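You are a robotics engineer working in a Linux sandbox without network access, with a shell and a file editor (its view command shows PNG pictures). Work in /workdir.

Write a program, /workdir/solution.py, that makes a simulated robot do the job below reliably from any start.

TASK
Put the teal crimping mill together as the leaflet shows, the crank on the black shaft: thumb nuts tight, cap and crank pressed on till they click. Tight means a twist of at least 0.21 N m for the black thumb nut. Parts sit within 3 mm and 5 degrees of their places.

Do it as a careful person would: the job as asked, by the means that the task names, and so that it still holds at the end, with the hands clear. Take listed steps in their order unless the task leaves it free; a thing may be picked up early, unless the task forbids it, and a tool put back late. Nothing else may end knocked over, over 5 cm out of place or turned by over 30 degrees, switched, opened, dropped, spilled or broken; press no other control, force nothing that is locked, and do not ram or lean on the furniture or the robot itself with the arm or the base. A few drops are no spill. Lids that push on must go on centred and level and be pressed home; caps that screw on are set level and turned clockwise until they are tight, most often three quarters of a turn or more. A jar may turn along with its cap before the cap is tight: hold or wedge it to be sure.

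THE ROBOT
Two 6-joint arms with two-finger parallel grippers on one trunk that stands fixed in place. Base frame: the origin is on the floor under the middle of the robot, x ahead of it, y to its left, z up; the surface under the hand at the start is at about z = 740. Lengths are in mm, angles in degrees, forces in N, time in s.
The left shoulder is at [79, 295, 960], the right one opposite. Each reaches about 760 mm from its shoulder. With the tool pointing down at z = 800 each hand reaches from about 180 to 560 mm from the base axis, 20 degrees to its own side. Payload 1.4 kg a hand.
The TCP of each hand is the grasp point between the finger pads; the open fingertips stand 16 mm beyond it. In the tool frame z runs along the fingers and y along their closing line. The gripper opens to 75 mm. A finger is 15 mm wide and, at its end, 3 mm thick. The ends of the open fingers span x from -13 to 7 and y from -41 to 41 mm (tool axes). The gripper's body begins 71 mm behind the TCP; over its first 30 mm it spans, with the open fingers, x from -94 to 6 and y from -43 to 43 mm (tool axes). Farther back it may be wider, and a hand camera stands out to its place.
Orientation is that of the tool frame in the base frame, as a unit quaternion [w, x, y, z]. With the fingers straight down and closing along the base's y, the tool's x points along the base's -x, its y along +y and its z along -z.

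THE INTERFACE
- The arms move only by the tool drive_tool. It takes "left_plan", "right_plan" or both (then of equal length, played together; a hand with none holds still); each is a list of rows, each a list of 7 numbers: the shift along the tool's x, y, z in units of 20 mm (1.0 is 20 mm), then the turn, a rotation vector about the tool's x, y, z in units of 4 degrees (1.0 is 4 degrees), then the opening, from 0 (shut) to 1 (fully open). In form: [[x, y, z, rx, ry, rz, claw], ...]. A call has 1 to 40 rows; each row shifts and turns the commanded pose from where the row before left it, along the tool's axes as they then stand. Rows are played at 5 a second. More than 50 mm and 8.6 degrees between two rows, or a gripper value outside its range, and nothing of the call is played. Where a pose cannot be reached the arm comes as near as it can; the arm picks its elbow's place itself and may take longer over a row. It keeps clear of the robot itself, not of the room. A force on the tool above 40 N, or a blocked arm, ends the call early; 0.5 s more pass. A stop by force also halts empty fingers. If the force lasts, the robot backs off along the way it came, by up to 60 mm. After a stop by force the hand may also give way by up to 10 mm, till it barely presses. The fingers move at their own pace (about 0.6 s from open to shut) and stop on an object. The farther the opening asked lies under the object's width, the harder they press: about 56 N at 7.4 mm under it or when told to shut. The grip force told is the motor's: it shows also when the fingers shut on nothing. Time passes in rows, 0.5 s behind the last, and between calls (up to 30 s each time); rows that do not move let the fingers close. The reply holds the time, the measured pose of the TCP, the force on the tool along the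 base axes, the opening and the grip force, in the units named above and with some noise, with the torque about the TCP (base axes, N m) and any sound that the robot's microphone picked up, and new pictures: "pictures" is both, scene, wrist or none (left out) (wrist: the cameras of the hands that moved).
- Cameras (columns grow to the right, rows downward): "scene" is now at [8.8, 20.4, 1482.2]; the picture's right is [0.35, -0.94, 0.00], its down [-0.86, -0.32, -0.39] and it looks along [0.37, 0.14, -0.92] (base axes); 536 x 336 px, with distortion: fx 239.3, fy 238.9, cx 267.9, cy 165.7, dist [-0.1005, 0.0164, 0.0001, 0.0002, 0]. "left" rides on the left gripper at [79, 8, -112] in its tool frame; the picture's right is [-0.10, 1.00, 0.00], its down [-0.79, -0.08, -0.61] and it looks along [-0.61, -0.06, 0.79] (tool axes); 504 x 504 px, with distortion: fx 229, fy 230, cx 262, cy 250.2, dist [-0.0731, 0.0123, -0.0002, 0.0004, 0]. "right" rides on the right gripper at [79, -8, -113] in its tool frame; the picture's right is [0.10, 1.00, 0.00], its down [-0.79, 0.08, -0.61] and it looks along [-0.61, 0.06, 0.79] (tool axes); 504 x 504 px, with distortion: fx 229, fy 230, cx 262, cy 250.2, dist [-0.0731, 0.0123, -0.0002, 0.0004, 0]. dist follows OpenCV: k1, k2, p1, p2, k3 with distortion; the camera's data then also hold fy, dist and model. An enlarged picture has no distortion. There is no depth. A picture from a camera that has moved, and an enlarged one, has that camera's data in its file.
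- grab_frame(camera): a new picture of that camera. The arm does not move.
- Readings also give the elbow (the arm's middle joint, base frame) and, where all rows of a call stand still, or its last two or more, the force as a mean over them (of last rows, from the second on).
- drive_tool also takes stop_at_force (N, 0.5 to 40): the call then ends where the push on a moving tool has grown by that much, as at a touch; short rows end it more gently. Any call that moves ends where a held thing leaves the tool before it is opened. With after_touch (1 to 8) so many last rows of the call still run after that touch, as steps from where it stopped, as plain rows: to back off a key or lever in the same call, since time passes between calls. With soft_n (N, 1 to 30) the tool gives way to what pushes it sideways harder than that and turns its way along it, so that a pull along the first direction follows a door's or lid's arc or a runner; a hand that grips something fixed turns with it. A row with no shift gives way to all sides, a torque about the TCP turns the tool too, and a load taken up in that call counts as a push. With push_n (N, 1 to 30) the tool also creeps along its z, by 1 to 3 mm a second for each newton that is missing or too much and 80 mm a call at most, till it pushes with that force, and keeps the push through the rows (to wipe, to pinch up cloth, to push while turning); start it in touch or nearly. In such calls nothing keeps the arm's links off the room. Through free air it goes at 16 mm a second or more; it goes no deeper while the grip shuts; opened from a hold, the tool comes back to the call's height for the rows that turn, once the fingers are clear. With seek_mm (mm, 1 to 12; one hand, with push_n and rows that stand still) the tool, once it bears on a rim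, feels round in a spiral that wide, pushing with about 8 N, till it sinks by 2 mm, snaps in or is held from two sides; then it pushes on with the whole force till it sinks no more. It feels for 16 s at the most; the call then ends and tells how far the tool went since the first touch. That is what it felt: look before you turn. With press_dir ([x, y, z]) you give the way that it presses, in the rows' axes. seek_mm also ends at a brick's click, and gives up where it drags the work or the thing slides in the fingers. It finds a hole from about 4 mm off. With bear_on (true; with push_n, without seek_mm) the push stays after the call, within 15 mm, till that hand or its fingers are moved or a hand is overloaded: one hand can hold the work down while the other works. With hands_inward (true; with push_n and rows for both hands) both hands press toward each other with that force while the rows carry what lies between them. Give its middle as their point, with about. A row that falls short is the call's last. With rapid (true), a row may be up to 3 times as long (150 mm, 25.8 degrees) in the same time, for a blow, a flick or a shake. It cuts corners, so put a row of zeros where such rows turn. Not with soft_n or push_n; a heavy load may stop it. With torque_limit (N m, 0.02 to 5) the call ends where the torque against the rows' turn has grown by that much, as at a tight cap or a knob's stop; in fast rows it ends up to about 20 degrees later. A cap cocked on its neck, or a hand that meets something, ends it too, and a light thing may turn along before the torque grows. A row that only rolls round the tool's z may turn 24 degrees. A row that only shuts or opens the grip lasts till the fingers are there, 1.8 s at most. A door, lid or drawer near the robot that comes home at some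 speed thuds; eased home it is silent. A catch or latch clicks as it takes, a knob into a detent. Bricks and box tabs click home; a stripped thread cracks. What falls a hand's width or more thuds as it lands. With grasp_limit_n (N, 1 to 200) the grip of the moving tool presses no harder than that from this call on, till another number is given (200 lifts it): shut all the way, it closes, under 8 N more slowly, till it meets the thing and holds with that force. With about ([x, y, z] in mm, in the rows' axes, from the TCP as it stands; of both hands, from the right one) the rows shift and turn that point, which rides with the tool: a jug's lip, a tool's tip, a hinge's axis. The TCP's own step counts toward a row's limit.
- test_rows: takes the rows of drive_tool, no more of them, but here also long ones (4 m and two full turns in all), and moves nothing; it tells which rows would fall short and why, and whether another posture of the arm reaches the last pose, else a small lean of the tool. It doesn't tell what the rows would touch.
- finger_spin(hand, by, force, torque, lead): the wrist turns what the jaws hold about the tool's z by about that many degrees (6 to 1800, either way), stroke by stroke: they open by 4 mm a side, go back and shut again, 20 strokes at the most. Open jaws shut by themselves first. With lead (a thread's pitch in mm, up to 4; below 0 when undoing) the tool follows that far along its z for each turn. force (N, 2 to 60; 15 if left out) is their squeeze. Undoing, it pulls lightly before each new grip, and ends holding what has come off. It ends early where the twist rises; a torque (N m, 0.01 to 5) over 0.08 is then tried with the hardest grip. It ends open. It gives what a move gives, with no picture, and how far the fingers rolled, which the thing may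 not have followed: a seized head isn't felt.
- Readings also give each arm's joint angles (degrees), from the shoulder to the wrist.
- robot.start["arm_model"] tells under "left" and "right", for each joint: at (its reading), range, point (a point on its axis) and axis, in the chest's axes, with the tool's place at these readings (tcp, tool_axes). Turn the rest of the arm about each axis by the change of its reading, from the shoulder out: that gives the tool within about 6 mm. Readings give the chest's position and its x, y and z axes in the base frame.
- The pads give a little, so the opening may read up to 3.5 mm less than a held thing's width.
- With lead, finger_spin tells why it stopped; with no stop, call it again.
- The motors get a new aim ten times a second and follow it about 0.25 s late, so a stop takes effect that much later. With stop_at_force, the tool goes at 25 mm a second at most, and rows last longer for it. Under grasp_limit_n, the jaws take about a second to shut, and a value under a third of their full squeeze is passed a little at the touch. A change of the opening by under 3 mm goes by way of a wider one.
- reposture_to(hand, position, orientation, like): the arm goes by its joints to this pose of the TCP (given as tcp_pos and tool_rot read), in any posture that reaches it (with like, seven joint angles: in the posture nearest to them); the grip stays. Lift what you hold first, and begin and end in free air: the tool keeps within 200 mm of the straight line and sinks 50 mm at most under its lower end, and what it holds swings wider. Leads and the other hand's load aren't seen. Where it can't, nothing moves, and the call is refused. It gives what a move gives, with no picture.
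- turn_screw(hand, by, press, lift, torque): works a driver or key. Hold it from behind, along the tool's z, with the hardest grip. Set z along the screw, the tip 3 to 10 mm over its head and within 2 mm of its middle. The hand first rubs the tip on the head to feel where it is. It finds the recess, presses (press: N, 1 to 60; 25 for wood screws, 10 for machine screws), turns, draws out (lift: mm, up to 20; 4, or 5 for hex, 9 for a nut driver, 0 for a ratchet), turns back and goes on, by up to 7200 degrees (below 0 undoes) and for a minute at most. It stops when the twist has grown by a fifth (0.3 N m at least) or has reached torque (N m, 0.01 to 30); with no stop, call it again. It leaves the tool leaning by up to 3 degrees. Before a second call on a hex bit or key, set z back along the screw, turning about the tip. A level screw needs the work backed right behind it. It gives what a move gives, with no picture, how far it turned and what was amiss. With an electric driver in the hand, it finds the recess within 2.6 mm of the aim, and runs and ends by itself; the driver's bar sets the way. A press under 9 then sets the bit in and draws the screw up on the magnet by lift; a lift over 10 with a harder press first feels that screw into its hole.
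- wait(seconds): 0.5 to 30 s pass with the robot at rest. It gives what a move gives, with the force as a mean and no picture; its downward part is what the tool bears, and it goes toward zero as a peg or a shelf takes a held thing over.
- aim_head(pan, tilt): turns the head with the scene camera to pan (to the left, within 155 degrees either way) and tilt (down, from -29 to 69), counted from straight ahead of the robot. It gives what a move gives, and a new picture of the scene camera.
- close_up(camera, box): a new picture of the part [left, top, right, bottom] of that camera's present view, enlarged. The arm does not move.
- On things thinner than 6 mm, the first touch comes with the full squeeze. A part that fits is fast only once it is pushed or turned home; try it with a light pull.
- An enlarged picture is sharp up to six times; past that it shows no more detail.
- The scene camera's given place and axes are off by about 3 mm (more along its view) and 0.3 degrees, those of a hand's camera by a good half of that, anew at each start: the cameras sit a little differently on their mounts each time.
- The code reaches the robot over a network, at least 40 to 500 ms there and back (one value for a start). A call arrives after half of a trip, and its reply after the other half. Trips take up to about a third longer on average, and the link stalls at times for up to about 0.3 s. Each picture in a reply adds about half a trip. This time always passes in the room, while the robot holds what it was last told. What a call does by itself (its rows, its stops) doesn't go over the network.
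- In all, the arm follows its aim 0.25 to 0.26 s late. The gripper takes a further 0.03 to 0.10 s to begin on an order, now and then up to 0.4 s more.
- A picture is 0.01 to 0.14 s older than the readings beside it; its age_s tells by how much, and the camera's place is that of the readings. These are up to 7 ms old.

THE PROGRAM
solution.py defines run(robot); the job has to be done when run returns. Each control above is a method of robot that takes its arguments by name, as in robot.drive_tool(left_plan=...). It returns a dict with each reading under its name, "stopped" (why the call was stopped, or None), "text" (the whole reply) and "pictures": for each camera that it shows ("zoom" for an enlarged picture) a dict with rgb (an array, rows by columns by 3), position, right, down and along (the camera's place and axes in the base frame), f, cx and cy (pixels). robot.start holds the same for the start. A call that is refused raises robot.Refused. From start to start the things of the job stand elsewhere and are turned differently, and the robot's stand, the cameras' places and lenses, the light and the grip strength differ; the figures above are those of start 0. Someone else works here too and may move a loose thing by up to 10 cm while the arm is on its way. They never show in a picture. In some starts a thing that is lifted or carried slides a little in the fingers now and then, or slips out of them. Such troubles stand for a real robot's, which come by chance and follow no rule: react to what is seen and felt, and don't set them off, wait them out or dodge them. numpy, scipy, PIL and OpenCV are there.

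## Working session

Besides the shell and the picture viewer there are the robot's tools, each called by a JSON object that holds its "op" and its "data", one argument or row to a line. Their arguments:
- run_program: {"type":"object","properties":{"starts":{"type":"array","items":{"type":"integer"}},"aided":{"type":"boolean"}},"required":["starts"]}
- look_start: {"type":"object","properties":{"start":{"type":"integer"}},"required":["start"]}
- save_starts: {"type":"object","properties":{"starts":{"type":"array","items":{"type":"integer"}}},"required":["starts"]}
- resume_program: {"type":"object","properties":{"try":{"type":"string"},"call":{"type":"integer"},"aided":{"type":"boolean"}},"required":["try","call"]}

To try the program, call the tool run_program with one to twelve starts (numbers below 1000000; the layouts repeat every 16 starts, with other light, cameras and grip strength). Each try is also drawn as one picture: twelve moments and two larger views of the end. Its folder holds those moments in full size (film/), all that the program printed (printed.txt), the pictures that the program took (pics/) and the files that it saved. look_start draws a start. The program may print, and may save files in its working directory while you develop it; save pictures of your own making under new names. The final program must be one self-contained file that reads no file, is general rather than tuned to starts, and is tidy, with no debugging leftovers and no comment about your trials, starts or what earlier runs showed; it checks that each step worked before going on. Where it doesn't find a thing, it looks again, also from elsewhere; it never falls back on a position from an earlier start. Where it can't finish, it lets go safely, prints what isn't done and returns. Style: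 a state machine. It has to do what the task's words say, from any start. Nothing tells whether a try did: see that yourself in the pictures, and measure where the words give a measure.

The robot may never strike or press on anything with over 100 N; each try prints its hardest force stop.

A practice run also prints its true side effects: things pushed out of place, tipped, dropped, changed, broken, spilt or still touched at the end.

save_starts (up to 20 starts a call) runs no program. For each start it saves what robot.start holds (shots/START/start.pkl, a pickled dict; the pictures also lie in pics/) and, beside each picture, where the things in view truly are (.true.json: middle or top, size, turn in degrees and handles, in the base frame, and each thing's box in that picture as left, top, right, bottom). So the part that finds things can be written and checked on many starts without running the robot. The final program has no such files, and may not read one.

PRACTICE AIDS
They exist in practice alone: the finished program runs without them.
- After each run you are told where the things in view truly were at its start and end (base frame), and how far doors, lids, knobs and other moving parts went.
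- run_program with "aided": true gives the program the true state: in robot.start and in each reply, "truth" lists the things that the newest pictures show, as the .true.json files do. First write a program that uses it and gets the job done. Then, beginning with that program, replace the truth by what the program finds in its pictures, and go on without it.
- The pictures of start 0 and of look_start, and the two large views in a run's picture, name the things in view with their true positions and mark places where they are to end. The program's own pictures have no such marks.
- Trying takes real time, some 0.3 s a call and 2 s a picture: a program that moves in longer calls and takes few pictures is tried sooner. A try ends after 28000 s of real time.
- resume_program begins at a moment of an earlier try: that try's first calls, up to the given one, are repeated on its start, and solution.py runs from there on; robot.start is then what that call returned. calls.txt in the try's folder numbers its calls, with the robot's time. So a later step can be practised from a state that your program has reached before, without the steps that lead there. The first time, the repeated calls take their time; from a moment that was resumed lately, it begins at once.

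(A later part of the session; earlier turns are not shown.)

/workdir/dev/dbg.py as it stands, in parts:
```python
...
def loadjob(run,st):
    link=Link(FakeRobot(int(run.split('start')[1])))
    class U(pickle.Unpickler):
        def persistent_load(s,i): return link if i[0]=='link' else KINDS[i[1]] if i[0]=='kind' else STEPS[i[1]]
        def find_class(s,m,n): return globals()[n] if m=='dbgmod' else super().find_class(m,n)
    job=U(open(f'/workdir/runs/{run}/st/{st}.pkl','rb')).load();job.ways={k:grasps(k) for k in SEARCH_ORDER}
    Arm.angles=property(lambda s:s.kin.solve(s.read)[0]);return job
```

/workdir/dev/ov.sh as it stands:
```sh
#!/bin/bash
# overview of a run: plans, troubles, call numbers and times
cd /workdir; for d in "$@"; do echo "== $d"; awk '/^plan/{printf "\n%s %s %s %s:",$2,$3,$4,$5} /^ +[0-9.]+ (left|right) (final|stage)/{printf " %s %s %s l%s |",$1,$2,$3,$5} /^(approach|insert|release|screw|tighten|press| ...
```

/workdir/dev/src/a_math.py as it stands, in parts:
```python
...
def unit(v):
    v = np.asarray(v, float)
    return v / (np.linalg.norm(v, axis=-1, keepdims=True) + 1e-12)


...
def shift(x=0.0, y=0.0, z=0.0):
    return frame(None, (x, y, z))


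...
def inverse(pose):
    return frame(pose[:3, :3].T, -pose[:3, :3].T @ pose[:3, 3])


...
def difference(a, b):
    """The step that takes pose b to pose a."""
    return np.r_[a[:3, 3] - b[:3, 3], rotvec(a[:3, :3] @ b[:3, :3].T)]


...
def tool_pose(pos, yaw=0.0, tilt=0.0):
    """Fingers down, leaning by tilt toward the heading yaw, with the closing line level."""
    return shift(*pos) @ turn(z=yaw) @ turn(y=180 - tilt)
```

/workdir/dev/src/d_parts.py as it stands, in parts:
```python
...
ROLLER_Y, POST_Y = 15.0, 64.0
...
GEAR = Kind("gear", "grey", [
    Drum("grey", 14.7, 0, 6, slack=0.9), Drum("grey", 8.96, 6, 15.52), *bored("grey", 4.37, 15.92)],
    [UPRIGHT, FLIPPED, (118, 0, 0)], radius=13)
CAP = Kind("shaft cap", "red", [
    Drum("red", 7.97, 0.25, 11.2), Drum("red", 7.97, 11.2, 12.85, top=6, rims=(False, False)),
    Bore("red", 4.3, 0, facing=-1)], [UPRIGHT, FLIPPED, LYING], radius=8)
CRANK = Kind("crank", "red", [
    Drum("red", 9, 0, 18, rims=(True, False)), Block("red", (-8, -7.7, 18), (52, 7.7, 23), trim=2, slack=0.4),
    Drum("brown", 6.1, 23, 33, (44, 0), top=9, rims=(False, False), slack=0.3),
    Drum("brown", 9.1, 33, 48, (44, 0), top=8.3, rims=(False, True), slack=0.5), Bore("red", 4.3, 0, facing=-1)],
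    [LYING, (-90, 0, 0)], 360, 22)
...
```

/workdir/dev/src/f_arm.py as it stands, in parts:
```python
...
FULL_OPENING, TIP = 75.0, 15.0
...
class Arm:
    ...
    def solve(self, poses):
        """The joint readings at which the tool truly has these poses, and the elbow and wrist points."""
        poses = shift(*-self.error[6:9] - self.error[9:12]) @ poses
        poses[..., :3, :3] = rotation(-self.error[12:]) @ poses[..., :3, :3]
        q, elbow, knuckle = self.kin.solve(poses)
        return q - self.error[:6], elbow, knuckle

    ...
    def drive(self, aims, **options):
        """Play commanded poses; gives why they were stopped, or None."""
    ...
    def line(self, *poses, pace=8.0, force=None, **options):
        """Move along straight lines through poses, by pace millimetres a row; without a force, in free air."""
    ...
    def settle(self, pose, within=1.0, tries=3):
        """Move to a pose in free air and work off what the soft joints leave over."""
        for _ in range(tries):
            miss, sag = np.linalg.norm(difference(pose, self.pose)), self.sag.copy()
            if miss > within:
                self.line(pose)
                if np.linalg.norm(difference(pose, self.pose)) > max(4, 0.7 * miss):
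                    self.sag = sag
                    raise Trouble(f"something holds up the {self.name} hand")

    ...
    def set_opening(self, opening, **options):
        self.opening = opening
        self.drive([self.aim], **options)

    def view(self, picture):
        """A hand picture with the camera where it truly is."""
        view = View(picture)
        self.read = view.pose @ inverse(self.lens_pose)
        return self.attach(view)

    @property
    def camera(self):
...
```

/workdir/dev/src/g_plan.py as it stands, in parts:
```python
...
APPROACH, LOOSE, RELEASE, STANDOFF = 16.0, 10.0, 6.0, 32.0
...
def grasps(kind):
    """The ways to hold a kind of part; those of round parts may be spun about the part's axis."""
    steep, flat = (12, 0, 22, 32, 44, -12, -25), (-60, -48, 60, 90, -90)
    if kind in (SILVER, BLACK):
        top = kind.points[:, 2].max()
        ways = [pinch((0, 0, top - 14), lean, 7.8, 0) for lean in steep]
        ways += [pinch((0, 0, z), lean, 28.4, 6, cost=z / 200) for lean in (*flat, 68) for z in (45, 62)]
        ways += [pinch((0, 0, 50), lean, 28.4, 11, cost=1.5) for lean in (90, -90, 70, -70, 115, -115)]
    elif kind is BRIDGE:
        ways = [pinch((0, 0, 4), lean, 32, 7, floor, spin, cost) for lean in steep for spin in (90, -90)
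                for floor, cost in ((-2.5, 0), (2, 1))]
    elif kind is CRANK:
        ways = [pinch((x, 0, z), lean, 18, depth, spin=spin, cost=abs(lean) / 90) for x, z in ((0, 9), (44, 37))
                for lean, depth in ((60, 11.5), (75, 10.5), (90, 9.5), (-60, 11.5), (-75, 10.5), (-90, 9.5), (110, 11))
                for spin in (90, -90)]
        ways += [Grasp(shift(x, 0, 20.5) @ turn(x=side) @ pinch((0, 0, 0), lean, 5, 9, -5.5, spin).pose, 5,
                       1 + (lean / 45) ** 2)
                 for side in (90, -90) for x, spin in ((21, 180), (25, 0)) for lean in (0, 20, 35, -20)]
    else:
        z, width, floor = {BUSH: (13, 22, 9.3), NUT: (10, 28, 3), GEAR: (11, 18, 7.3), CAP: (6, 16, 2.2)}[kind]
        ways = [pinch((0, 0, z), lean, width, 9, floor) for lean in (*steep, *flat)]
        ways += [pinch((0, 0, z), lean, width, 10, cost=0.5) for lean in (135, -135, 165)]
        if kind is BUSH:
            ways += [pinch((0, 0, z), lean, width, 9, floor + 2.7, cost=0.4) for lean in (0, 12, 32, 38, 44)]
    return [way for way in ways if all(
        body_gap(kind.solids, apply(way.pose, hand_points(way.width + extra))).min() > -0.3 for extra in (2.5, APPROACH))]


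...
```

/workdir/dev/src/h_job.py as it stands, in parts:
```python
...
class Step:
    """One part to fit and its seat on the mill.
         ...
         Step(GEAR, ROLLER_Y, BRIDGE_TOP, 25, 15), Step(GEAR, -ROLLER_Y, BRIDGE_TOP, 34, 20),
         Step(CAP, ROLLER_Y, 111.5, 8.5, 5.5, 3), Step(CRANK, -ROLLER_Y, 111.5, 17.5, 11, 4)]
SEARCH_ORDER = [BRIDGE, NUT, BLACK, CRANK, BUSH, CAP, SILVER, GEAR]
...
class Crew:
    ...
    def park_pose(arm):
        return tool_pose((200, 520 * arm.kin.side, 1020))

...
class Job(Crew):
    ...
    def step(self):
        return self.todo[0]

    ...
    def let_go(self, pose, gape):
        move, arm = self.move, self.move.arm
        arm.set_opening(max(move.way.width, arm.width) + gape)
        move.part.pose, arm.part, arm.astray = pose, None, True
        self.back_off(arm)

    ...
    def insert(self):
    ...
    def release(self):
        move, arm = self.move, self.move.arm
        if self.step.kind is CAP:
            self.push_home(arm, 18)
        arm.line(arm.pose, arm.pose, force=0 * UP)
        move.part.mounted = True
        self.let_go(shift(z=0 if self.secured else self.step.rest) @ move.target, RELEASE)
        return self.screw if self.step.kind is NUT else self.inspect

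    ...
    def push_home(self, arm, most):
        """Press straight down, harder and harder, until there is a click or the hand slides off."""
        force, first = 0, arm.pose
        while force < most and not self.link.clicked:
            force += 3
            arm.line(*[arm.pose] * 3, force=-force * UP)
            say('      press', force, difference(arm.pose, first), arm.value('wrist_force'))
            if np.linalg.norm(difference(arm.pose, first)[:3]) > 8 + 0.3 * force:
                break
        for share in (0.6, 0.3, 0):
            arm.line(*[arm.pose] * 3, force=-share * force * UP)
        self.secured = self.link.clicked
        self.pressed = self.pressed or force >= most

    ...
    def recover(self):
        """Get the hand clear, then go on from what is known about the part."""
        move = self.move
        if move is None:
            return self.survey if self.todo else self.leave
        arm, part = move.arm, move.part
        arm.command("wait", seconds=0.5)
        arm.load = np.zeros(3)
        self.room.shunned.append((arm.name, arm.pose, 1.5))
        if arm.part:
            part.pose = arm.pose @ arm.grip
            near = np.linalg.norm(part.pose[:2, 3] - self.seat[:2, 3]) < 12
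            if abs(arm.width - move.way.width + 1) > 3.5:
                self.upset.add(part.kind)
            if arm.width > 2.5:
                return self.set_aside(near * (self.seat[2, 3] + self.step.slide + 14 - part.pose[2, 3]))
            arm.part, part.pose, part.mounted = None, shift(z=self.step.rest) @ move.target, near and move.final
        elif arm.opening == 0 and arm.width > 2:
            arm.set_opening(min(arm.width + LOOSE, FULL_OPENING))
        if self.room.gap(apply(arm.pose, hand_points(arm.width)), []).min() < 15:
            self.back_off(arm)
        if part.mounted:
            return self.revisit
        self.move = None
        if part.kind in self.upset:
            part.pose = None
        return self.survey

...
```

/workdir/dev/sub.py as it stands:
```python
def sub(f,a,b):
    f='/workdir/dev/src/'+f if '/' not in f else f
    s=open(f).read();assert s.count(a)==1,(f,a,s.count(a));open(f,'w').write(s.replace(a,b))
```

```bash
cd /workdir; cat dev/src/e_survey.py; grep -l "held thing left" runs/*/trace.txt; dev/ov.sh 029_start20
```

```text
# ------------------------------------------------------------------ survey

WORK_AREA = np.array([[x, y, BENCH] for x in (150, 690) for y in (-480, 480)])
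BENCH_COLOUR = np.array([190.0, 182.0, 155.0])
ALIKE = 0.27


def stitch(tiles):
    """One large picture from enlarged pictures of the same view."""
    focal = min(tile["f"] for tile in tiles)
    spans = np.array([(np.array([[1, 1], tile["rgb"].shape[1::-1]]) - 1 - [tile["cx"], tile["cy"]]) * focal / tile["f"]
                      for tile in tiles])
    low = spans[:, 0].min(0) + 14
    width, height = (spans[:, 1].max(0) - 14 - low).astype(int)
    rgb = np.zeros((height, width, 3), np.uint8)
    for tile, span in zip(tiles, spans):
        warp = np.c_[np.eye(2) * focal / tile["f"], span[0] - low]
        cv2.warpAffine(tile["rgb"], warp, (width, height), rgb, cv2.INTER_LINEAR, cv2.BORDER_TRANSPARENT)
    return {**tiles[0], "rgb": rgb, "f": focal, "cx": -low[0], "cy": -low[1]}


def disc(radius):
    return cv2.getStructuringElement(cv2.MORPH_ELLIPSE, (2 * radius + 1, 2 * radius + 1))


def likeness(view, kind, fit, others):
    """How much the picture looks like this kind of part at the fitted pose, from 0 to 1."""
    outline, still = Outline(view, kind.solids, fit.pose, others), np.zeros((1, 6))
    if outline.count < 25:
        return 0.0
    edges = outline.scores(view, still, max(1.5, 0.5 * np.median(outline.scale)))[0]
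    return math.sqrt(fit.support * edges) * (0.4 + 0.6 * filled(view, kind.solids, fit.pose, still)[0])


def best_fit(view, kind, poses, prior, others, keep=3):
    """The best fit among guesses of a part's pose, as (likeness, pose)."""
    random, ranked = np.random.default_rng(1), []
    for pose in poses:
        outline = Outline(view, kind.solids, pose, others)
        if outline.count >= 12:
            steps = random.standard_normal((300, prior.shape[1])) @ prior.T
            reach = max(1.5, (1 + kind.radius / 15) * np.median(outline.scale))
            scores = outline.scores(view, steps, reach) + 0.6 * filled(view, kind.solids, pose, steps)
            ranked.append((scores.max(), nudged(pose, steps[scores.argmax()])))
    fits = [align([view], kind.solids, pose, prior * 0.5, others, tries=600)
            for _, pose in sorted(ranked, key=lambda entry: -entry[0])[:keep]]
    return max(((likeness(view, kind, fit, others), fit.pose) for fit in fits),
               key=lambda entry: entry[0], default=(0.0, None))


class Survey:
    """The bench as a camera sees it from above: where the parts are, what is free and what else stands there."""

    def __init__(self, view):
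        self.view = view
        middle = view.rgb[view.size[1] // 5:-view.size[1] // 5, view.size[0] // 4:-view.size[0] // 4].reshape(-1, 3)
        view.rgb *= BENCH_COLOUR / np.median(middle[middle[:, 0] >= np.percentile(middle[:, 0], 20)], 0)
        self.rgb = rgb = cv2.GaussianBlur(view.rgb, (0, 0), 1.2)
        edges = sum(contrast(np.roll(rgb, 2, axis), np.roll(rgb, -2, axis)) ** 2 for axis in (0, 1)) ** 0.5
        self.edges = edges
        shade = rgb.sum(-1) / BENCH_COLOUR.sum()
        tint = np.linalg.norm(rgb / (shade[..., None] + 0.01) - BENCH_COLOUR, axis=-1)
        plain = cv2.morphologyEx(np.uint8((edges < 0.3) & (tint < 22) & (shade > 0.4)), cv2.MORPH_OPEN, disc(5))
        _, labels, stats, _ = cv2.connectedComponentsWithStats(plain, connectivity=4)
        self.bare = view.bare = np.float32(labels == 1 + stats[1:, cv2.CC_STAT_AREA].argmax())
        dark = np.uint8((shade < 0.6) & (labels == 0) & (paint_map(rgb, "teal") < 0.9))
        _, bands = cv2.connectedComponents(cv2.morphologyEx(dark, cv2.MORPH_OPEN, np.ones((9, 201))))
        view.masked = cv2.dilate(np.uint8(np.isin(bands, bands[-1]) & (bands > 0)), disc(2)) > 0
        self.inland = cv2.distanceTransform(np.uint8(1 - self.bare), cv2.DIST_L2, 3)

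    def ground(self, pixel, height):
        view = self.view
        ray = view.pose[:3, :3] @ np.r_[(pixel - view.centre) / view.focal, 1]
        return view.eye + ray * (height - view.eye[2]) / ray[2]

    def covered(self, bodies, border):
        """The pixels that show any of the bodies."""
        mask = np.zeros(self.bare.shape, np.uint8)
        for solids, pose in bodies:
            for solid in solids:
                points = solid.edges(apply(inverse(pose), self.view.eye))[:, :3]
                if len(points):
                    cv2.fillConvexPoly(mask, cv2.convexHull(np.int32(self.view.project(apply(pose, points)))), 1)
        return cv2.dilate(mask, disc(border)) > 0

    def seeds(self, kind, others, count):
        evidence = paint_map(self.rgb, kind.paint) * (1 - self.bare) * ~self.covered(others, 3)
        if kind.paint == "grey":
            evidence = evidence * self.edges * (1 - paint_map(self.rgb, "wood"))
        evidence = np.float32(evidence * ~self.view.masked)
        blobs = cv2.GaussianBlur(evidence, (0, 0), 0.9 * kind.radius)
        blobs -= cv2.GaussianBlur(evidence, (0, 0), 2.2 * kind.radius)
        rows, columns = np.nonzero((blobs >= cv2.dilate(blobs, np.ones((15, 15)))) & (blobs > 0.01))
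        order = np.argsort(-(blobs / (1 + (self.inland / (15 + 1.5 * kind.radius)) ** 4))[rows, columns])[:count]
        return np.c_[columns, rows][order]

    def stands_free(self, kind, pose, others):
        """Loose parts lie on the open bench; a match in the midst of other things counts for less."""
        whole = 0.3 + 0.7 * self.view.shows(apply(pose, kind.points)).mean()
        if kind in (MILL, BRIDGE, BLACK):
            return whole
        ring = self.covered([(kind.solids, pose)], 22) & ~self.covered([(kind.solids, pose), *others], 9)
        ring &= ~self.view.masked
        inside = self.rgb[self.covered([(kind.solids, pose)], 1)]
        gaudy = paint_map(inside, "brass").sum() / (1 + len(inside)) if kind.paint == "grey" else 0
        free = 0.6 + 0.4 * ramp(self.bare[ring].sum() / (1 + ring.sum()), 0.25, 0.7)
        return whole * free * ramp(gaudy, 0.15, 0.02)

    def set_down(self, kind, pose, rests):
        """The pose levelled like the nearest rest and slid along the line of sight to that rest's height."""
        rest = max(rests, key=lambda rest: rest[2, :3] @ pose[2, :3])
        level = turn(z=rotvec(pose @ inverse(rest))[2]) @ rest
        middle, height = apply(pose, kind.middle), BENCH + apply(rest, kind.middle)[2]
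        pixel = self.view.project(middle)
        if kind is CRANK and self.wooden(pixel) > 0.2:
            height += 8
        return shift(*(self.ground(pixel, height) - apply(level, kind.middle))) @ level

    def wooden(self, pixel):
        column, row = np.clip(pixel, 40, self.view.size - 40).astype(int)
        return paint_map(self.rgb[row - 40:row + 40, column - 40:column + 40], "wood").mean()

    def confirms(self, part, others):
        """Whether the part still lies where it is believed to be."""
        fit = align([self.view], part.kind.solids, part.pose, spread(3, 3, 1, 0.5, 0.5, 2), others, 600)
        moved = np.linalg.norm(apply(fit.pose, part.kind.middle) - part.middle)
        return moved < 8 and likeness(self.view, part.kind, fit, others) > ALIKE

    def find(self, kind, others, rests):
        """Fits of this kind of part, the best first, as (score, pose)."""
        found, large = [], kind.radius > 15
        prior = spread(9, 9, 2, 0.5, 0.5, 7) if large else spread(3.5, 3.5, 1, 0.5, 0.5, 7)
        if kind is CRANK:
            prior = spread(8, 8, 5, 3, 3, 8)
        for pixel in self.seeds(kind, others, 3 if kind.paint == "teal" else 6):
            poses = [shift(z=BENCH) @ turn(z=yaw) @ rest for rest in rests for yaw in kind.yaws(rest, 20)]
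            marks = [apply(pose, kind.mark) for pose in poses]
            poses = [shift(*(self.ground(pixel, mark[2]) - mark)) @ pose for pose, mark in zip(poses, marks)]
            score, pose = best_fit(self.view, kind, poses, prior, others)
            if pose is not None:
                found.append((score * self.stands_free(kind, pose, others), self.set_down(kind, pose, rests)))
        return sorted(found, key=lambda entry: -entry[0])


runs/026_start1/trace.txt
runs/029_start17/trace.txt
runs/029_start20/trace.txt
runs/029_start22/trace.txt
runs/030_start2/trace.txt
== 029_start20
 sur1
[8] t=6 brass bush: 0.9 right final l0 | app13 ins27 rel38 h-0.2
[43] t=83 brass bush: 1.3 right final l22 | app43 <the brass bush is not seen in the fingers> rec51 <the right hand was stopped: stopped in row 1 (right hand): t> rec52 sur53
[61] t=110 brass bush: 2.7 right final l22 | app61
[63] t=134 brass bush: <no hand can take the brass bush from where it lies> rec63 sur63
[71] t=145 brass bush: <no hand can take the brass bush from where it lies> rec71 sur71
[78] t=168 brass bush: <no hand can take the brass bush from where it lies> rec78 sur78
[85] t=196 brass bush: 2.7 left final l44 | app90
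[92] t=232 brass bush: <no hand can take the brass bush from where it lies> rec92 sur92
[101] t=247 brass bush: <no hand can take the brass bush from where it lies> rec101 sur101
[108] t=269 brass bush: <no hand can take the brass bush from where it lies>
```

```bash
cd /workdir; cat dev/src/c_vision.py; sed -n 1,90p dev/src/a_math.py
```

```text
# ------------------------------------------------------------------ shapes

def segment(a, b, outward, count):
    """Rows of point, tangent and outward direction along a straight edge."""
    a, b = np.asarray(a, float), np.asarray(b, float)
    along = (np.arange(count) + 0.5)[:, None] / count
    return np.c_[a + (b - a) * along, np.tile(np.r_[unit(b - a), outward], (count, 1))]


def circle(centre, radius, count):
    turns = (np.arange(count) + 0.5) * 2 * np.pi / count
    out = np.c_[np.cos(turns), np.sin(turns), 0 * turns]
    return np.c_[np.asarray(centre) + radius * out, np.cross(UP, out), out]


class Drum:
    """An upright cylinder or blunt cone; slack tells how far flutes or teeth stand out of it and sink into it."""

    def __init__(self, paint, radius, low, high, at=(0, 0), top=None, slack=0.0, rims=(True, True)):
        self.paint, self.low, self.high, self.slack, self.rims = paint, low, high, slack, rims
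        self.radii = (radius, radius if top is None else top)
        self.at = np.array(at, float)
        levels = np.linspace(low, high, int(4 + (high - low) / 10))[1:-1]
        self.core = np.vstack([circle([*at, z], 0.7 * min(self.radii), 6)[:, :3] for z in levels])

    def edges(self, eye):
        rows = []
        toward = eye[:2] - self.at
        for radius, z, shown in zip(self.radii, (self.low, self.high), self.rims):
            if shown:
                rows.append(circle([*self.at, z], radius, int(12 + radius * (1.4 + 4 * min(self.slack, 0.7)))))
        spread = math.acos(min(1, np.mean(self.radii) / np.linalg.norm(toward)))
        for side in (-1, 1):
            bearing = math.atan2(toward[1], toward[0]) + side * spread
            out = np.array([math.cos(bearing), math.sin(bearing), 0])
            ends = [np.r_[self.at, z] + out * (r + 0.8 * self.slack) for r, z in zip(self.radii, (self.low, self.high))]
            rows.append(segment(*ends, out, int(2 + (self.high - self.low) / 5)))
        return np.vstack(rows)

    def hides(self, points, eye):
        ray, start = eye - points, points[:, :2] - self.at
        a, b = (ray[:, :2] ** 2).sum(1) + 1e-12, (start * ray[:, :2]).sum(1)
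        root = b * b - a * ((start ** 2).sum(1) - (min(self.radii) - 0.1) ** 2)
        half = np.sqrt(np.maximum(root, 0))
        lid = (np.array([[self.low + 0.1], [self.high - 0.1]]) - points[:, 2]) / (ray[:, 2] + 1e-9)
        enter = np.maximum(np.maximum((-b - half) / a, lid.min(0)), 0)
        return (root > 0) & (enter < np.minimum(np.minimum((half - b) / a, lid.max(0)), 1))

    def distance(self, points):
        side = np.linalg.norm(points[..., :2] - self.at, axis=-1) - max(self.radii) - self.slack
        lid = np.maximum(self.low - points[..., 2], points[..., 2] - self.high)
        return np.minimum(np.maximum(side, lid), 0) + np.hypot(np.maximum(side, 0), np.maximum(lid, 0))


class Bore:
    """The rim of a hole in a face that looks up (facing 1) or down (facing -1)."""

    slack, core = 0.0, np.zeros((0, 3))

    def __init__(self, paint, radius, z, at=(0, 0), facing=1):
        self.paint, self.radius, self.centre, self.facing = paint, radius, np.r_[at, z], facing

    def edges(self, eye):
        rows = circle(self.centre, self.radius, int(12 + 1.4 * self.radius))
        rows[:, 6:] *= -1
        return rows if (eye[2] - self.centre[2]) * self.facing > 0 else rows[:0]

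    def hides(self, points, eye):
        return np.zeros(len(points), bool)

    def distance(self, points):
        return np.full(points.shape[:-1], np.inf)


class Wire(Bore):
    """A straight edge alone, with the way out of the material."""

    def __init__(self, paint, start, end, outward, count):
        self.paint, self.rows = paint, segment(start, end, unit(outward), count)

    def edges(self, eye):
        return self.rows


class Convex:
    """The points that lie behind every one of the planes; used to tell what is hidden."""

    def __init__(self, normals, offsets):
        self.normals, self.offsets = np.asarray(normals, float), np.asarray(offsets, float)

    def hides(self, points, eye):
        depth = self.offsets - 0.1 - points @ self.normals.T
        rate = (eye - points) @ self.normals.T + 1e-9
        enter = np.where(rate < 0, depth / rate, 0).max(1)
        return np.maximum(enter, 0) < np.where(rate > 0, depth / rate, 1).min(1)


class Block(Convex):
    """A box; its edges are left out within trim of the corners."""

    def __init__(self, paint, low, high, trim=1.0, slack=0.0):
        self.paint, self.trim, self.slack = paint, trim, slack
        self.low, self.high = np.array(low, float), np.array(high, float)
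        super().__init__(np.r_[np.eye(3), -np.eye(3)], np.r_[self.high, -self.low])
        ticks = [np.linspace(a + 2, b - 2, int(1 + (b - a) / 12)) for a, b in zip(low[:2], high[:2])]
        self.core = np.array([(x, y, (low[2] + high[2]) / 2) for x in ticks[0] for y in ticks[1]])

    def edges(self, eye):
        rows, middle, half = [], (self.low + self.high) / 2, (self.high - self.low) / 2
        for axis in np.flatnonzero(half > self.trim + 2):
            for signs in ((1, 1), (1, -1), (-1, 1), (-1, -1)):
                out = np.insert(np.array(signs, float), axis, 0)
                reach = np.eye(3)[axis] * (half[axis] - self.trim)
                centre = middle + out * half
                rows.append(segment(centre - reach, centre + reach, unit(out), int(2 + half[axis] / 4)))
        return np.vstack(rows)

    def distance(self, points):
        gap = np.maximum(self.low - points, points - self.high)
        return np.minimum(gap.max(-1), 0) + np.linalg.norm(np.maximum(gap, 0), axis=-1)


class Moved:
    """A solid at another place in the frame of its body."""

    def __init__(self, solid, offset):
        self.solid, self.offset = solid, np.array(offset, float)
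        self.paint, self.slack, self.core = solid.paint, math.hypot(solid.slack, 0.3), solid.core + offset

    def edges(self, eye):
        return self.solid.edges(eye - self.offset) + np.r_[self.offset, np.zeros(6)]

    def hides(self, points, eye):
        return self.solid.hides(points - self.offset, eye - self.offset)


def hidden(bodies, points, eye):
    """Which points the (solids, pose) bodies hide from the eye."""
    result = np.zeros(len(points), bool)
    for solids, pose in bodies:
        back = inverse(pose)
        local, local_eye = apply(back, points), apply(back, eye)
        for solid in solids:
            result |= solid.hides(local, local_eye)
    return result


# ------------------------------------------------------------------ vision

FAINT, PRIOR_WEIGHT = 0.02, 0.004


def ramp(value, zero, one):
    return np.clip((value - zero) / (one - zero), 0, 1)


def paint_map(rgb, paint):
    """How well each colour suits the paint, from 0 to 1."""
    r, g, b = rgb[..., 0] + 3.0, rgb[..., 1] + 3.0, rgb[..., 2] + 3.0
    bright = np.maximum(np.maximum(r, g), b)
    grey = np.minimum(np.minimum(r, g), b) / bright
    if paint == "teal":
        return ramp(np.minimum(g, b) / r, 1.1, 1.35) * ramp(g / b, 0.65, 0.8)
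    if paint == "brass":
        return ramp(b / g, 0.56, 0.42) * ramp(g / r, 0.5, 0.6) * ramp(g / r, 2.2, 1.6)
    if paint == "red":
        return ramp(g / r, 0.54, 0.42) * ramp(b / g, 1.6, 1.3) * ramp(b / g, 0.5, 0.65)
    if paint == "brown":
        return ramp(g / r, 0.38, 0.48) * ramp(g / r, 0.85, 0.7) * ramp(bright, 170, 130) * ramp(b / g, 0.5, 0.65)
    if paint == "wood":
        return ramp(b / r, 0.68, 0.56) * ramp(g / r, 0.55, 0.64) * ramp(g / r, 0.95, 0.87)
    if paint == "black":
        return ramp(bright, 105, 70) * ramp(grey, 0.5, 0.7)
    return ramp(bright, 35, 60) * ramp(grey, 0.45, 0.6)


class View:
    """A picture with its lens, the place of its camera and what stands in front of the scene."""

    def __init__(self, picture):
        self.rgb = picture["rgb"].astype(np.float32)
        self.size = np.array(self.rgb.shape[1::-1])
        self.focal = np.array([picture["f"], picture.get("fy", picture["f"])])
        self.centre = np.array([picture["cx"], picture["cy"]]) - 0.5
        self.dist = np.array(picture.get("dist", np.zeros(5)), float)
        axes = np.array([picture["right"], picture["down"], picture["along"]]).T
        self.pose = frame(nearest_rotation(axes), picture["position"])
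        self.screens = []
        self.bare = np.zeros(self.rgb.shape[:2], np.float32)
        self.masked = np.zeros(self.rgb.shape[:2], bool)
        self.blurs, self.fields = {}, {}

    @property
    def eye(self):
        return self.pose[:3, 3]

    def project(self, points):
        local = apply(inverse(self.pose), points)
        depth = np.maximum(local[..., 2], 1e-3)
        x, y = local[..., 0] / depth, local[..., 1] / depth
        r, k = np.minimum(x * x + y * y, 4), self.dist
        gain = 1 + r * (k[0] + r * k[1])
        return np.stack([x * gain + 2 * k[2] * x * y + k[3] * (r + 2 * x * x),
                         y * gain + 2 * k[3] * x * y + k[2] * (r + 2 * y * y)], -1) * self.focal + self.centre

    def shows(self, points, bodies=()):
        """Which points lie in the picture with nothing known in front of them."""
        pixels = self.project(points)
        inside = np.clip(pixels, 2, self.size - 3)
        column, row = inside.astype(int).T
        return (inside == pixels).all(1) & ~self.masked[row, column] & ~hidden([*bodies, *self.screens], points, self.eye)

    def sample(self, pixels, blur=0.6):
        blur = round(2 ** (round(2 * math.log2(max(blur, 0.5))) / 2), 2)
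        if blur not in self.blurs:
            self.blurs[blur] = cv2.GaussianBlur(self.rgb, (0, 0), blur)
        return cv2.remap(self.blurs[blur], pixels.astype(np.float32), None, cv2.INTER_LINEAR,
                         borderMode=cv2.BORDER_REPLICATE)

    def ridges(self, pixels, blur):
        """Edges at the pixels, faint and strong ones alike, as the cosine and sine of twice their direction."""
        if not self.fields:
            light = np.log(cv2.GaussianBlur(self.rgb, (0, 0), 0.9) + 25)
            light = 2 * light - 1.2 * light.mean(-1, keepdims=True)
            x, y = (cv2.Sobel(light, cv2.CV_32F, *order, scale=0.125) for order in ((1, 0), (0, 1)))
            energy = cv2.dilate((x * x + y * y).sum(-1), np.ones((3, 3))) + FAINT ** 2
            self.fields[0] = np.dstack([(x * x - y * y).sum(-1), 2 * (x * y).sum(-1)]) / energy[..., None]
        level = max(1, round(2 * math.log2(max(blur, 0.5)) + 2))
        if level not in self.fields:
            blur = 2 ** (level / 2 - 1)
            self.fields[level] = cv2.GaussianBlur(self.fields[0], (0, 0), blur) * math.hypot(1, blur / 1.2)
        return cv2.remap(self.fields[level], pixels.astype(np.float32), None, cv2.INTER_LINEAR)


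def contrast(a, b):
    """Strength of the edge between two colours, from 0 to 1; hue counts more than shade."""
    step, both = a - b, a + b + 20
    length = np.sqrt(np.einsum("...i,...i", both, both))
    shade = np.einsum("...i,...i", step, both) / length
    hue = np.maximum(np.einsum("...i,...i", step, step) - shade ** 2, 0)
    strength = np.sqrt(0.5 * shade ** 2 + 12 * hue) / (0.29 * length + 15)
    return strength / (strength + 0.3)


class Outline:
    """The visible edge points of a body in a view, and how they move with a small step of the body."""

    def __init__(self, view, solids, pose, others):
        eye = apply(inverse(pose), view.eye)
        rows = [solid.edges(eye) for solid in solids]
        owner = np.concatenate([np.full(len(r), i) for i, r in enumerate(rows)])
        rows = np.vstack(rows)
        points = apply(pose, rows[:, :3])
        keep = view.shows(points, [(solids, pose), *others])
        rows, owner, points = rows[keep], owner[keep], points[keep]
        self.count, self.owner, self.points = len(rows), owner, points
        self.pixels = view.project(points)
        lever = points - pose[:3, 3]
        moves = [np.tile(e, (self.count, 1)) for e in np.eye(3)]
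        moves += [np.cross(e, lever) * math.radians(1) for e in np.eye(3)]
        self.motion = np.stack([(view.project(points + 0.1 * m) - self.pixels) * 10 for m in moves], -1)
        tangent = unit(np.einsum("nij,nj->ni", self.motion[..., :3], rows[:, 3:6] @ pose[:3, :3].T))
        outward = np.einsum("nij,nj->ni", self.motion[..., :3], rows[:, 6:] @ pose[:3, :3].T)
        self.tangent = tangent
        self.normal = tangent[:, ::-1] * [1, -1]
        self.normal *= np.where((self.normal * outward).sum(1) < 0, -1, 1)[:, None]
        self.slope = np.einsum("ni,nij->nj", self.normal, self.motion)
        self.scale = view.focal[0] / np.linalg.norm(points - view.eye, axis=1)
        self.slack = np.array([solids[i].slack for i in owner]) * (self.normal * outward).sum(1)
        self.paints = np.array([solids[i].paint for i in owner])

    def suits(self, colours):
        """Weight of edge points, by the colour found just inside them."""
        weight = np.empty(colours.shape[:-1], np.float32)
        for paint in set(self.paints):
            weight[..., self.paints == paint] = paint_map(colours[..., self.paints == paint, :], paint)
        return 0.15 + 0.85 * weight

    def scores(self, view, steps, reach):
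        """Mean edge evidence along the outline for each of the steps."""
        pixels = self.pixels + (steps @ self.motion.reshape(-1, 6).T).reshape(len(steps), -1, 2)
        offset = self.normal * np.hypot(reach, self.slack)[:, None]
        inner, outer = view.sample(pixels - offset, reach / 2), view.sample(pixels + offset, reach / 2)
        deeper = view.sample(pixels - offset - 1.5 * self.normal, reach / 2)
        return (contrast(inner, outer) * self.suits(deeper)).mean(1)

    def agreement(self, view, steps, blur):
        """For each of the steps, how well edges in the picture run along the outline, from -1 to 1."""
        pixels = self.pixels + (steps @ self.motion.reshape(-1, 6).T).reshape(len(steps), -1, 2)
        x, y = self.normal.T
        weight = 1 / (1 + (self.slack / (0.3 + blur)) ** 2)
        ways = np.float32(np.c_[x * x - y * y, 2 * x * y] * (weight / weight.sum())[:, None])
        return view.ridges(pixels, blur).reshape(len(steps), -1) @ ways.ravel()

    def snap(self, view, reach):
        """Offset of the nearest clear edge along each normal, in pixels, and its strength."""
        span = reach + self.slack.max(initial=0)
        offsets = np.arange(-math.ceil(span) - 2, math.ceil(span) + 2.1, 0.5)
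        pixels = self.pixels + offsets[:, None, None] * self.normal
        profile = sum(view.sample(pixels + k * self.tangent) for k in (-1, 0, 1)) / 3
        gradient = np.linalg.norm(profile[3:-1] - profile[1:-3], axis=-1)
        suits = self.suits(view.sample(pixels[:-4] - 1.5 * self.normal))
        strength = contrast(profile[:-4], profile[4:]) * (0.5 + 0.5 * suits)
        peak = (gradient[1:-1] >= gradient[2:]) & (gradient[1:-1] >= gradient[:-2])
        near = np.exp(-0.5 * (offsets[3:-3, None] / (reach + self.slack)) ** 2)
        best, index = np.argmax(strength[1:-1] * peak * near, 0) + 1, np.arange(self.count)
        a, b, c = (gradient[best + k, index] for k in (-1, 0, 1))
        fine = np.clip(0.25 * (a - c) / (a - 2 * b + c - 1e-6), -0.25, 0.25)
        return offsets[2:-2][best] + fine, strength[best, index] * peak[best - 1, index]


def filled(view, solids, pose, steps):
    """For each small step of a body, how well the picture shows its paints where the body would be."""
    points = apply(pose, np.vstack([solid.core for solid in solids]))
    paints = np.concatenate([np.full(len(solid.core), solid.paint) for solid in solids])
    moved = points + steps[:, None, :3] + np.cross(np.radians(steps[:, None, 3:]), points - pose[:3, 3])
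    pixels = view.project(moved).astype(np.float32)
    colours, weight = view.sample(pixels, 1.0), 1 - cv2.remap(view.bare, pixels, None, cv2.INTER_NEAREST)
    for paint in set(paints):
        weight[:, paints == paint] *= paint_map(colours[:, paints == paint], paint)
    shown = view.shows(points)
    return (weight * shown).sum(1) / max(shown.sum(), 1)


class Fit:
    """Where a body was seen: pose, what the pictures tell about it, and how well its edges were found."""

    def __init__(self, pose, information=None, support=0.0, count=0, surprise=0.0):
        self.pose, self.support, self.count = pose, support, count
        self.merit = support - PRIOR_WEIGHT * surprise
        self.information = np.zeros((6, 6)) if information is None else information


def spread(*sigmas):
    """Prior of a pose as a matrix whose columns are steps of one standard deviation."""
    return np.diag(np.array(sigmas, float))


def search(view, solids, pose, prior, others, tries):
    """Steps within the prior, well apart from each other, that lay the outline roughly on edges."""
    outline, random, size = Outline(view, solids, pose, others), np.random.default_rng(1), prior.shape[1]
    if outline.count < 8:
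        return []
    _, strays, axes = np.linalg.svd(outline.slope @ prior / math.sqrt(outline.count), full_matrices=False)
    blur = 1.0
    while np.maximum(2.5 * strays / blur, 1).prod() > tries:
        blur *= 1.2
    states = 1.4 * random.standard_normal((tries, size)) * np.minimum(strays / blur, 1) @ axes
    while True:
        scores = outline.agreement(view, states @ prior.T, blur) - PRIOR_WEIGHT * (states ** 2).sum(1)
        states, peaks = states[np.argsort(-scores)], []
        for _ in range(10 if blur > 1.5 else 3):
            peaks += list(states[:1])
            states = states[np.linalg.norm((states - peaks[-1]) @ axes.T * strays, axis=1) > 1.5 + blur]
        if blur <= 1.5:
            return peaks
        jumps = random.standard_normal((tries // 20, 1, size)) / np.hypot(strays / blur * 1.5, 2) @ axes
        states, blur = np.vstack([peaks, *(peaks + jumps)]), blur / 1.5


def refine(views, solids, pose, prior, others, state):
    """Draw the outline onto the nearest edges, starting from a step within the prior."""
    for reach in (3.0, 2.5, 2.0, 1.5, 1.5):
        outlines = [(view, Outline(view, solids, nudged(pose, prior @ state), others)) for view in views]
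        outlines = [(view, outline) for view, outline in outlines if outline.count >= 4]
        if not outlines:
            return Fit(pose)
        offset, strength = np.concatenate([outline.snap(view, reach) for view, outline in outlines], 1)
        slope, scale, slack = (np.concatenate([getattr(outline, key) for _, outline in outlines])
                               for key in ("slope", "scale", "slack"))
        noise = np.hypot(np.hypot(reach / 4, 0.05 * scale), 0.7 * slack)
        step, design = np.zeros(len(state)), slope @ prior
        for _ in range(4):
            miss = (offset - design @ step) / noise
            weight = 0.25 * ramp(strength, 0.05, 0.3) / noise ** 2 / (1 + miss ** 2 / 2)
            step = np.linalg.solve(design.T * weight @ design + np.eye(len(state)),
                                   design.T @ (weight * offset) - state)
        state = state + step
    support = sum(outline.count * outline.agreement(view, (prior @ step)[None], 1.4)[0] for view, outline in outlines)
    support = max(0.0, float(support) / len(slope))
    return Fit(nudged(pose, prior @ state), slope.T * weight @ slope, support, len(slope), state @ state)


def align(views, solids, pose, prior, others=(), tries=1200):
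    """Fit a body's outline to the edges in the views, starting from a pose with a prior."""
    states = [np.zeros(prior.shape[1]), *search(views[0], solids, pose, prior, others, tries)]
    fits = [refine(views, solids, pose, prior, others, state) for state in states]
    return max(fits, key=lambda fit: fit.merit + 0.03 * (fit is fits[0]))

"""Assemble the teal crimping mill with two arms, guided by the head and hand cameras."""
import math

import cv2
import numpy as np
from scipy.spatial.transform import Rotation

# ---------------------------------------------------------------- geometry

BENCH = 740.0
UP = np.array([0.0, 0.0, 1.0])


def unit(v):
    v = np.asarray(v, float)
    return v / (np.linalg.norm(v, axis=-1, keepdims=True) + 1e-12)


def frame(rot=None, pos=(0, 0, 0)):
    pose = np.eye(4)
    if rot is not None:
        pose[:3, :3] = rot
    pose[:3, 3] = pos
    return pose


def shift(x=0.0, y=0.0, z=0.0):
    return frame(None, (x, y, z))


def rotation(vec):
    """Rotation matrix of a rotation vector given in degrees."""
    return cv2.Rodrigues(np.radians(np.asarray(vec, float)))[0]


def turn(x=0.0, y=0.0, z=0.0):
    return frame(rotation((x, y, z)))


def rotvec(rot):
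    return Rotation.from_matrix(rot[:3, :3]).as_rotvec(degrees=True)


def inverse(pose):
    return frame(pose[:3, :3].T, -pose[:3, :3].T @ pose[:3, 3])


def apply(pose, points):
    return np.asarray(points, float) @ pose[:3, :3].T + pose[:3, 3]


def nudged(pose, step):
    """The pose shifted by step[:3] and turned about its own origin by step[3:], in the outer axes."""
    return frame(rotation(step[3:6]) @ pose[:3, :3], pose[:3, 3] + step[:3])


def difference(a, b):
    """The step that takes pose b to pose a."""
    return np.r_[a[:3, 3] - b[:3, 3], rotvec(a[:3, :3] @ b[:3, :3].T)]


def steps(a, b, length, degrees):
    """Poses from after a up to b, no farther apart than the length and the degrees."""
    step = difference(b, a)
    count = int(max(np.linalg.norm(step[:3]) / length, np.linalg.norm(step[3:]) / degrees)) + 1
    return [nudged(a, step * (k + 1) / count) for k in range(count)]


def nearest_rotation(matrix):
    u, _, v = np.linalg.svd(matrix)
    return u @ v


def angle(a, b):
    return math.degrees(math.acos(np.clip(unit(a) @ unit(b), -1, 1)))


def heading(vec):
    return math.degrees(math.atan2(vec[1], vec[0]))


def wrap(degrees):
    return (degrees + 180) % 360 - 180


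def tool_pose(pos, yaw=0.0, tilt=0.0):
    """Fingers down, leaning by tilt toward the heading yaw, with the closing line level."""
    return shift(*pos) @ turn(z=yaw) @ turn(y=180 - tilt)
```

```bash
cd /workdir; for r in 029_start17 029_start22 029_start20; do echo == $r; grep -n -B12 -A14 "held thing left" runs/$r/trace.txt | sed -E 's/ +/ /g' | cut -c1-170 | grep -E "truth|held thing|^[0-9]+.(grasp|carry|line_up|insert|release|put_down|recover|screw|tighten)|!!| w 0.0" | head -14; done
```

```text
== 029_start17
539: 320 drive_ l n3 F [-0.5 0.3 -0.3] w 0.0 stopped in row 3 (left hand): the held thing left the tool; the commanded pose is now the measured one
540: !! the left hand was stopped: stopped in row 3 (left hand): the held thing left the tool; the commanded pose is now the measured one
541-recover [320] t=578 thumb nut (left)
542- 321 drive_ l n7 F [-1.1 0.6 -0.3] w 0.0
544- truth [478.0, 104.0, 843.0] tilt 0 yaw -125.0 z [835.0, 851.0] believed [478.2 105. 842.6]
553- truth [478.0, 104.0, 843.0] tilt 0 yaw -125.0 z [835.0, 851.0] believed [478.2 105. 844. ]
== 029_start22
639- truth [266.0, 182.0, 749.0] tilt 0 yaw -9.0 z [740.0, 758.0] believed [272.6 180.1 749. ]
640-grasp [422] t=736 brass bush (right)
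646- truth [266.0, 181.0, 749.0] tilt 0 yaw 3.0 z [740.0, 758.0] believed [273.6 181.1 750.2]
647-carry [425] t=739 brass bush (right)
648: 426 drive_ l n15 F [-0.3 0.3 0.8] w 0.0 stopped in row 1 (left hand): the held thing left the tool; the commanded pose is now the measured one
649: !! the left hand was stopped: stopped in row 1 (left hand): the held thing left the tool; the commanded pose is now the measured one
650- 427 drive_ l n1 F [0. 0.8 0.6] w 0.0
651- 428 drive_ l n28 F [-0.2 -0.3 -1.3] w 0.0
== 029_start20
82- truth [308.0, -23.0, 749.0] tilt 0 yaw -25.0 z [740.0, 758.0] believed [305.2 -19.9 749. ]
83-grasp [48] t=95 brass bush (right)
88- !! the brass bush is not seen in the fingers
89-recover [51] t=98 brass bush (right)
90: 052 drive_ r n1 F [-0.1 -0.2 1. ] w 0.0 stopped in row 1 (right hand): the held thing left the tool; the commanded pose is now the measured one
91: !! the right hand was stopped: stopped in row 1 (right hand): the held thing left the tool; the commanded pose is now the measured one
92-recover [52] t=100 brass bush (right)
93- 053 drive_ r n1 F [ 0. -0.4 -0.6] w 0.0
95- 054 drive_ r n33 F [-1. 1.9 -1.3] w 0.0
96- 055 aim_he r n0 {'pan': 14, 'tilt': 54} F [-0.4 -0.1 -0.8] w 0.0
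```

```bash
cd /workdir; cat dev/sub.py; python - <<'E'
import sys;sys.path.insert(0,'dev')
from sub import sub
sub('h_job.py',"return tool_pose((200, 520 * arm.kin.side, 1020))","return tool_pose((210, 535 * arm.kin.side, 1020), 57 * arm.kin.side, 20)")
sub('g_plan.py',"GEAR: (11, 18, 7.3)","GEAR: (11, 18, 8.5)")
sub('f_arm.py',"""            miss, sag = np.linalg.norm(difference(pose, self.pose)), self.sag.copy()
            if miss > within:
                self.line(pose)
                if np.linalg.norm(difference(pose, self.pose)) > max(4, 0.7 * miss):
""","""            miss, sag = difference(pose, self.pose), self.sag.copy()
            if np.linalg.norm(miss) > within:
                self.line(pose)
                if difference(pose, self.pose) @ unit(miss) > max(4, 0.7 * np.linalg.norm(miss)):
""")
sub('f_arm.py',"""        self.opening = opening
        self.drive([self.aim], **options)
""","""        self.opening = opening
        if self.drive([self.aim], **options):
            self.drive([self.aim], **options)

    def open_to(self, opening):
        \"\"\"Open the fingers, and farther if they still bear on something.\"\"\"
        self.set_opening(opening)
        if self.width > opening + 1.2:
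            self.set_opening(self.width + 6)
""")
sub('h_job.py',"arm.set_opening(max(move.way.width, arm.width) + gape)","arm.open_to(max(move.way.width, arm.width) + gape)")
sub('h_job.py',"Step(CRANK, -ROLLER_Y, 111.5, 17.5, 11, 4)","Step(CRANK, -ROLLER_Y, 111.7, 17.5, 11, 2)")
sub('h_job.py',"""        if self.step.kind is CAP:
            self.push_home(arm, 18)
""","""        if self.step.kind in (CAP, CRANK):
            self.push_home(arm, 18 if np.linalg.norm(arm.grip[:3, 3]) < 25 else 0)
""")
sub('h_job.py',"self.pressed = self.pressed or force >= most","self.pressed = self.pressed or force >= most > 0")
sub('h_job.py',"""            arm.part, part.pose, part.mounted = None, shift(z=self.step.rest) @ move.target, near and move.final
        elif arm.opening == 0 and arm.width > 2:
            arm.set_opening(min(arm.width + LOOSE, FULL_OPENING))
""","""            arm.part, part.pose, part.mounted = None, shift(z=self.step.rest) @ move.target, near and move.final
        if arm.opening == 0:
            arm.open_to(arm.width + LOOSE)
""")
E
cat > /tmp/a.py <<'E'
job=loadjob('030_start6','222_survey')
for arm in job.arms: print(arm.solve(job.park_pose(arm))[0])
for w in grasps(CRANK): print(np.round(np.linalg.norm(inverse(w.pose)[:3,3])),end=' ')
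for k in (GEAR,CAP): print([np.round(np.linalg.norm(inverse(w.pose)[:3,3])) for w in grasps(k)])
E
dev/r.sh /tmp/a.py; dev/dbgmk.sh -
```

```text
def sub(f,a,b):
    f='/workdir/dev/src/'+f if '/' not in f else f
    s=open(f).read();assert s.count(a)==1,(f,a,s.count(a));open(f,'w').write(s.replace(a,b))
[-57.77  -6.95 101.89  64.4   88.12   1.38]
[-52.31  -1.53  96.6   71.56  92.66  -0.49]
15.0 15.0 13.0 13.0 62.0 62.0 60.0 60.0 58.0 58.0 62.0 62.0 60.0 60.0 58.0 58.0 56.0 56.0 33.0 33.0 33.0 33.0 33.0 33.0 [np.float64(25.0), np.float64(24.0), np.float64(25.0), np.float64(25.0), np.float64(24.0), np.float64(24.0), np.float64(25.0), np.float64(23.0), np.float64(24.0), np.float64(23.0)]
[np.float64(18.0), np.float64(17.0), np.float64(19.0), np.float64(19.0), np.float64(18.0), np.float64(18.0), np.float64(18.0), np.float64(17.0), np.float64(18.0), np.float64(17.0), np.float64(11.0), np.float64(11.0), np.float64(7.0), np.float64(7.0), np.float64(4.0)]
```

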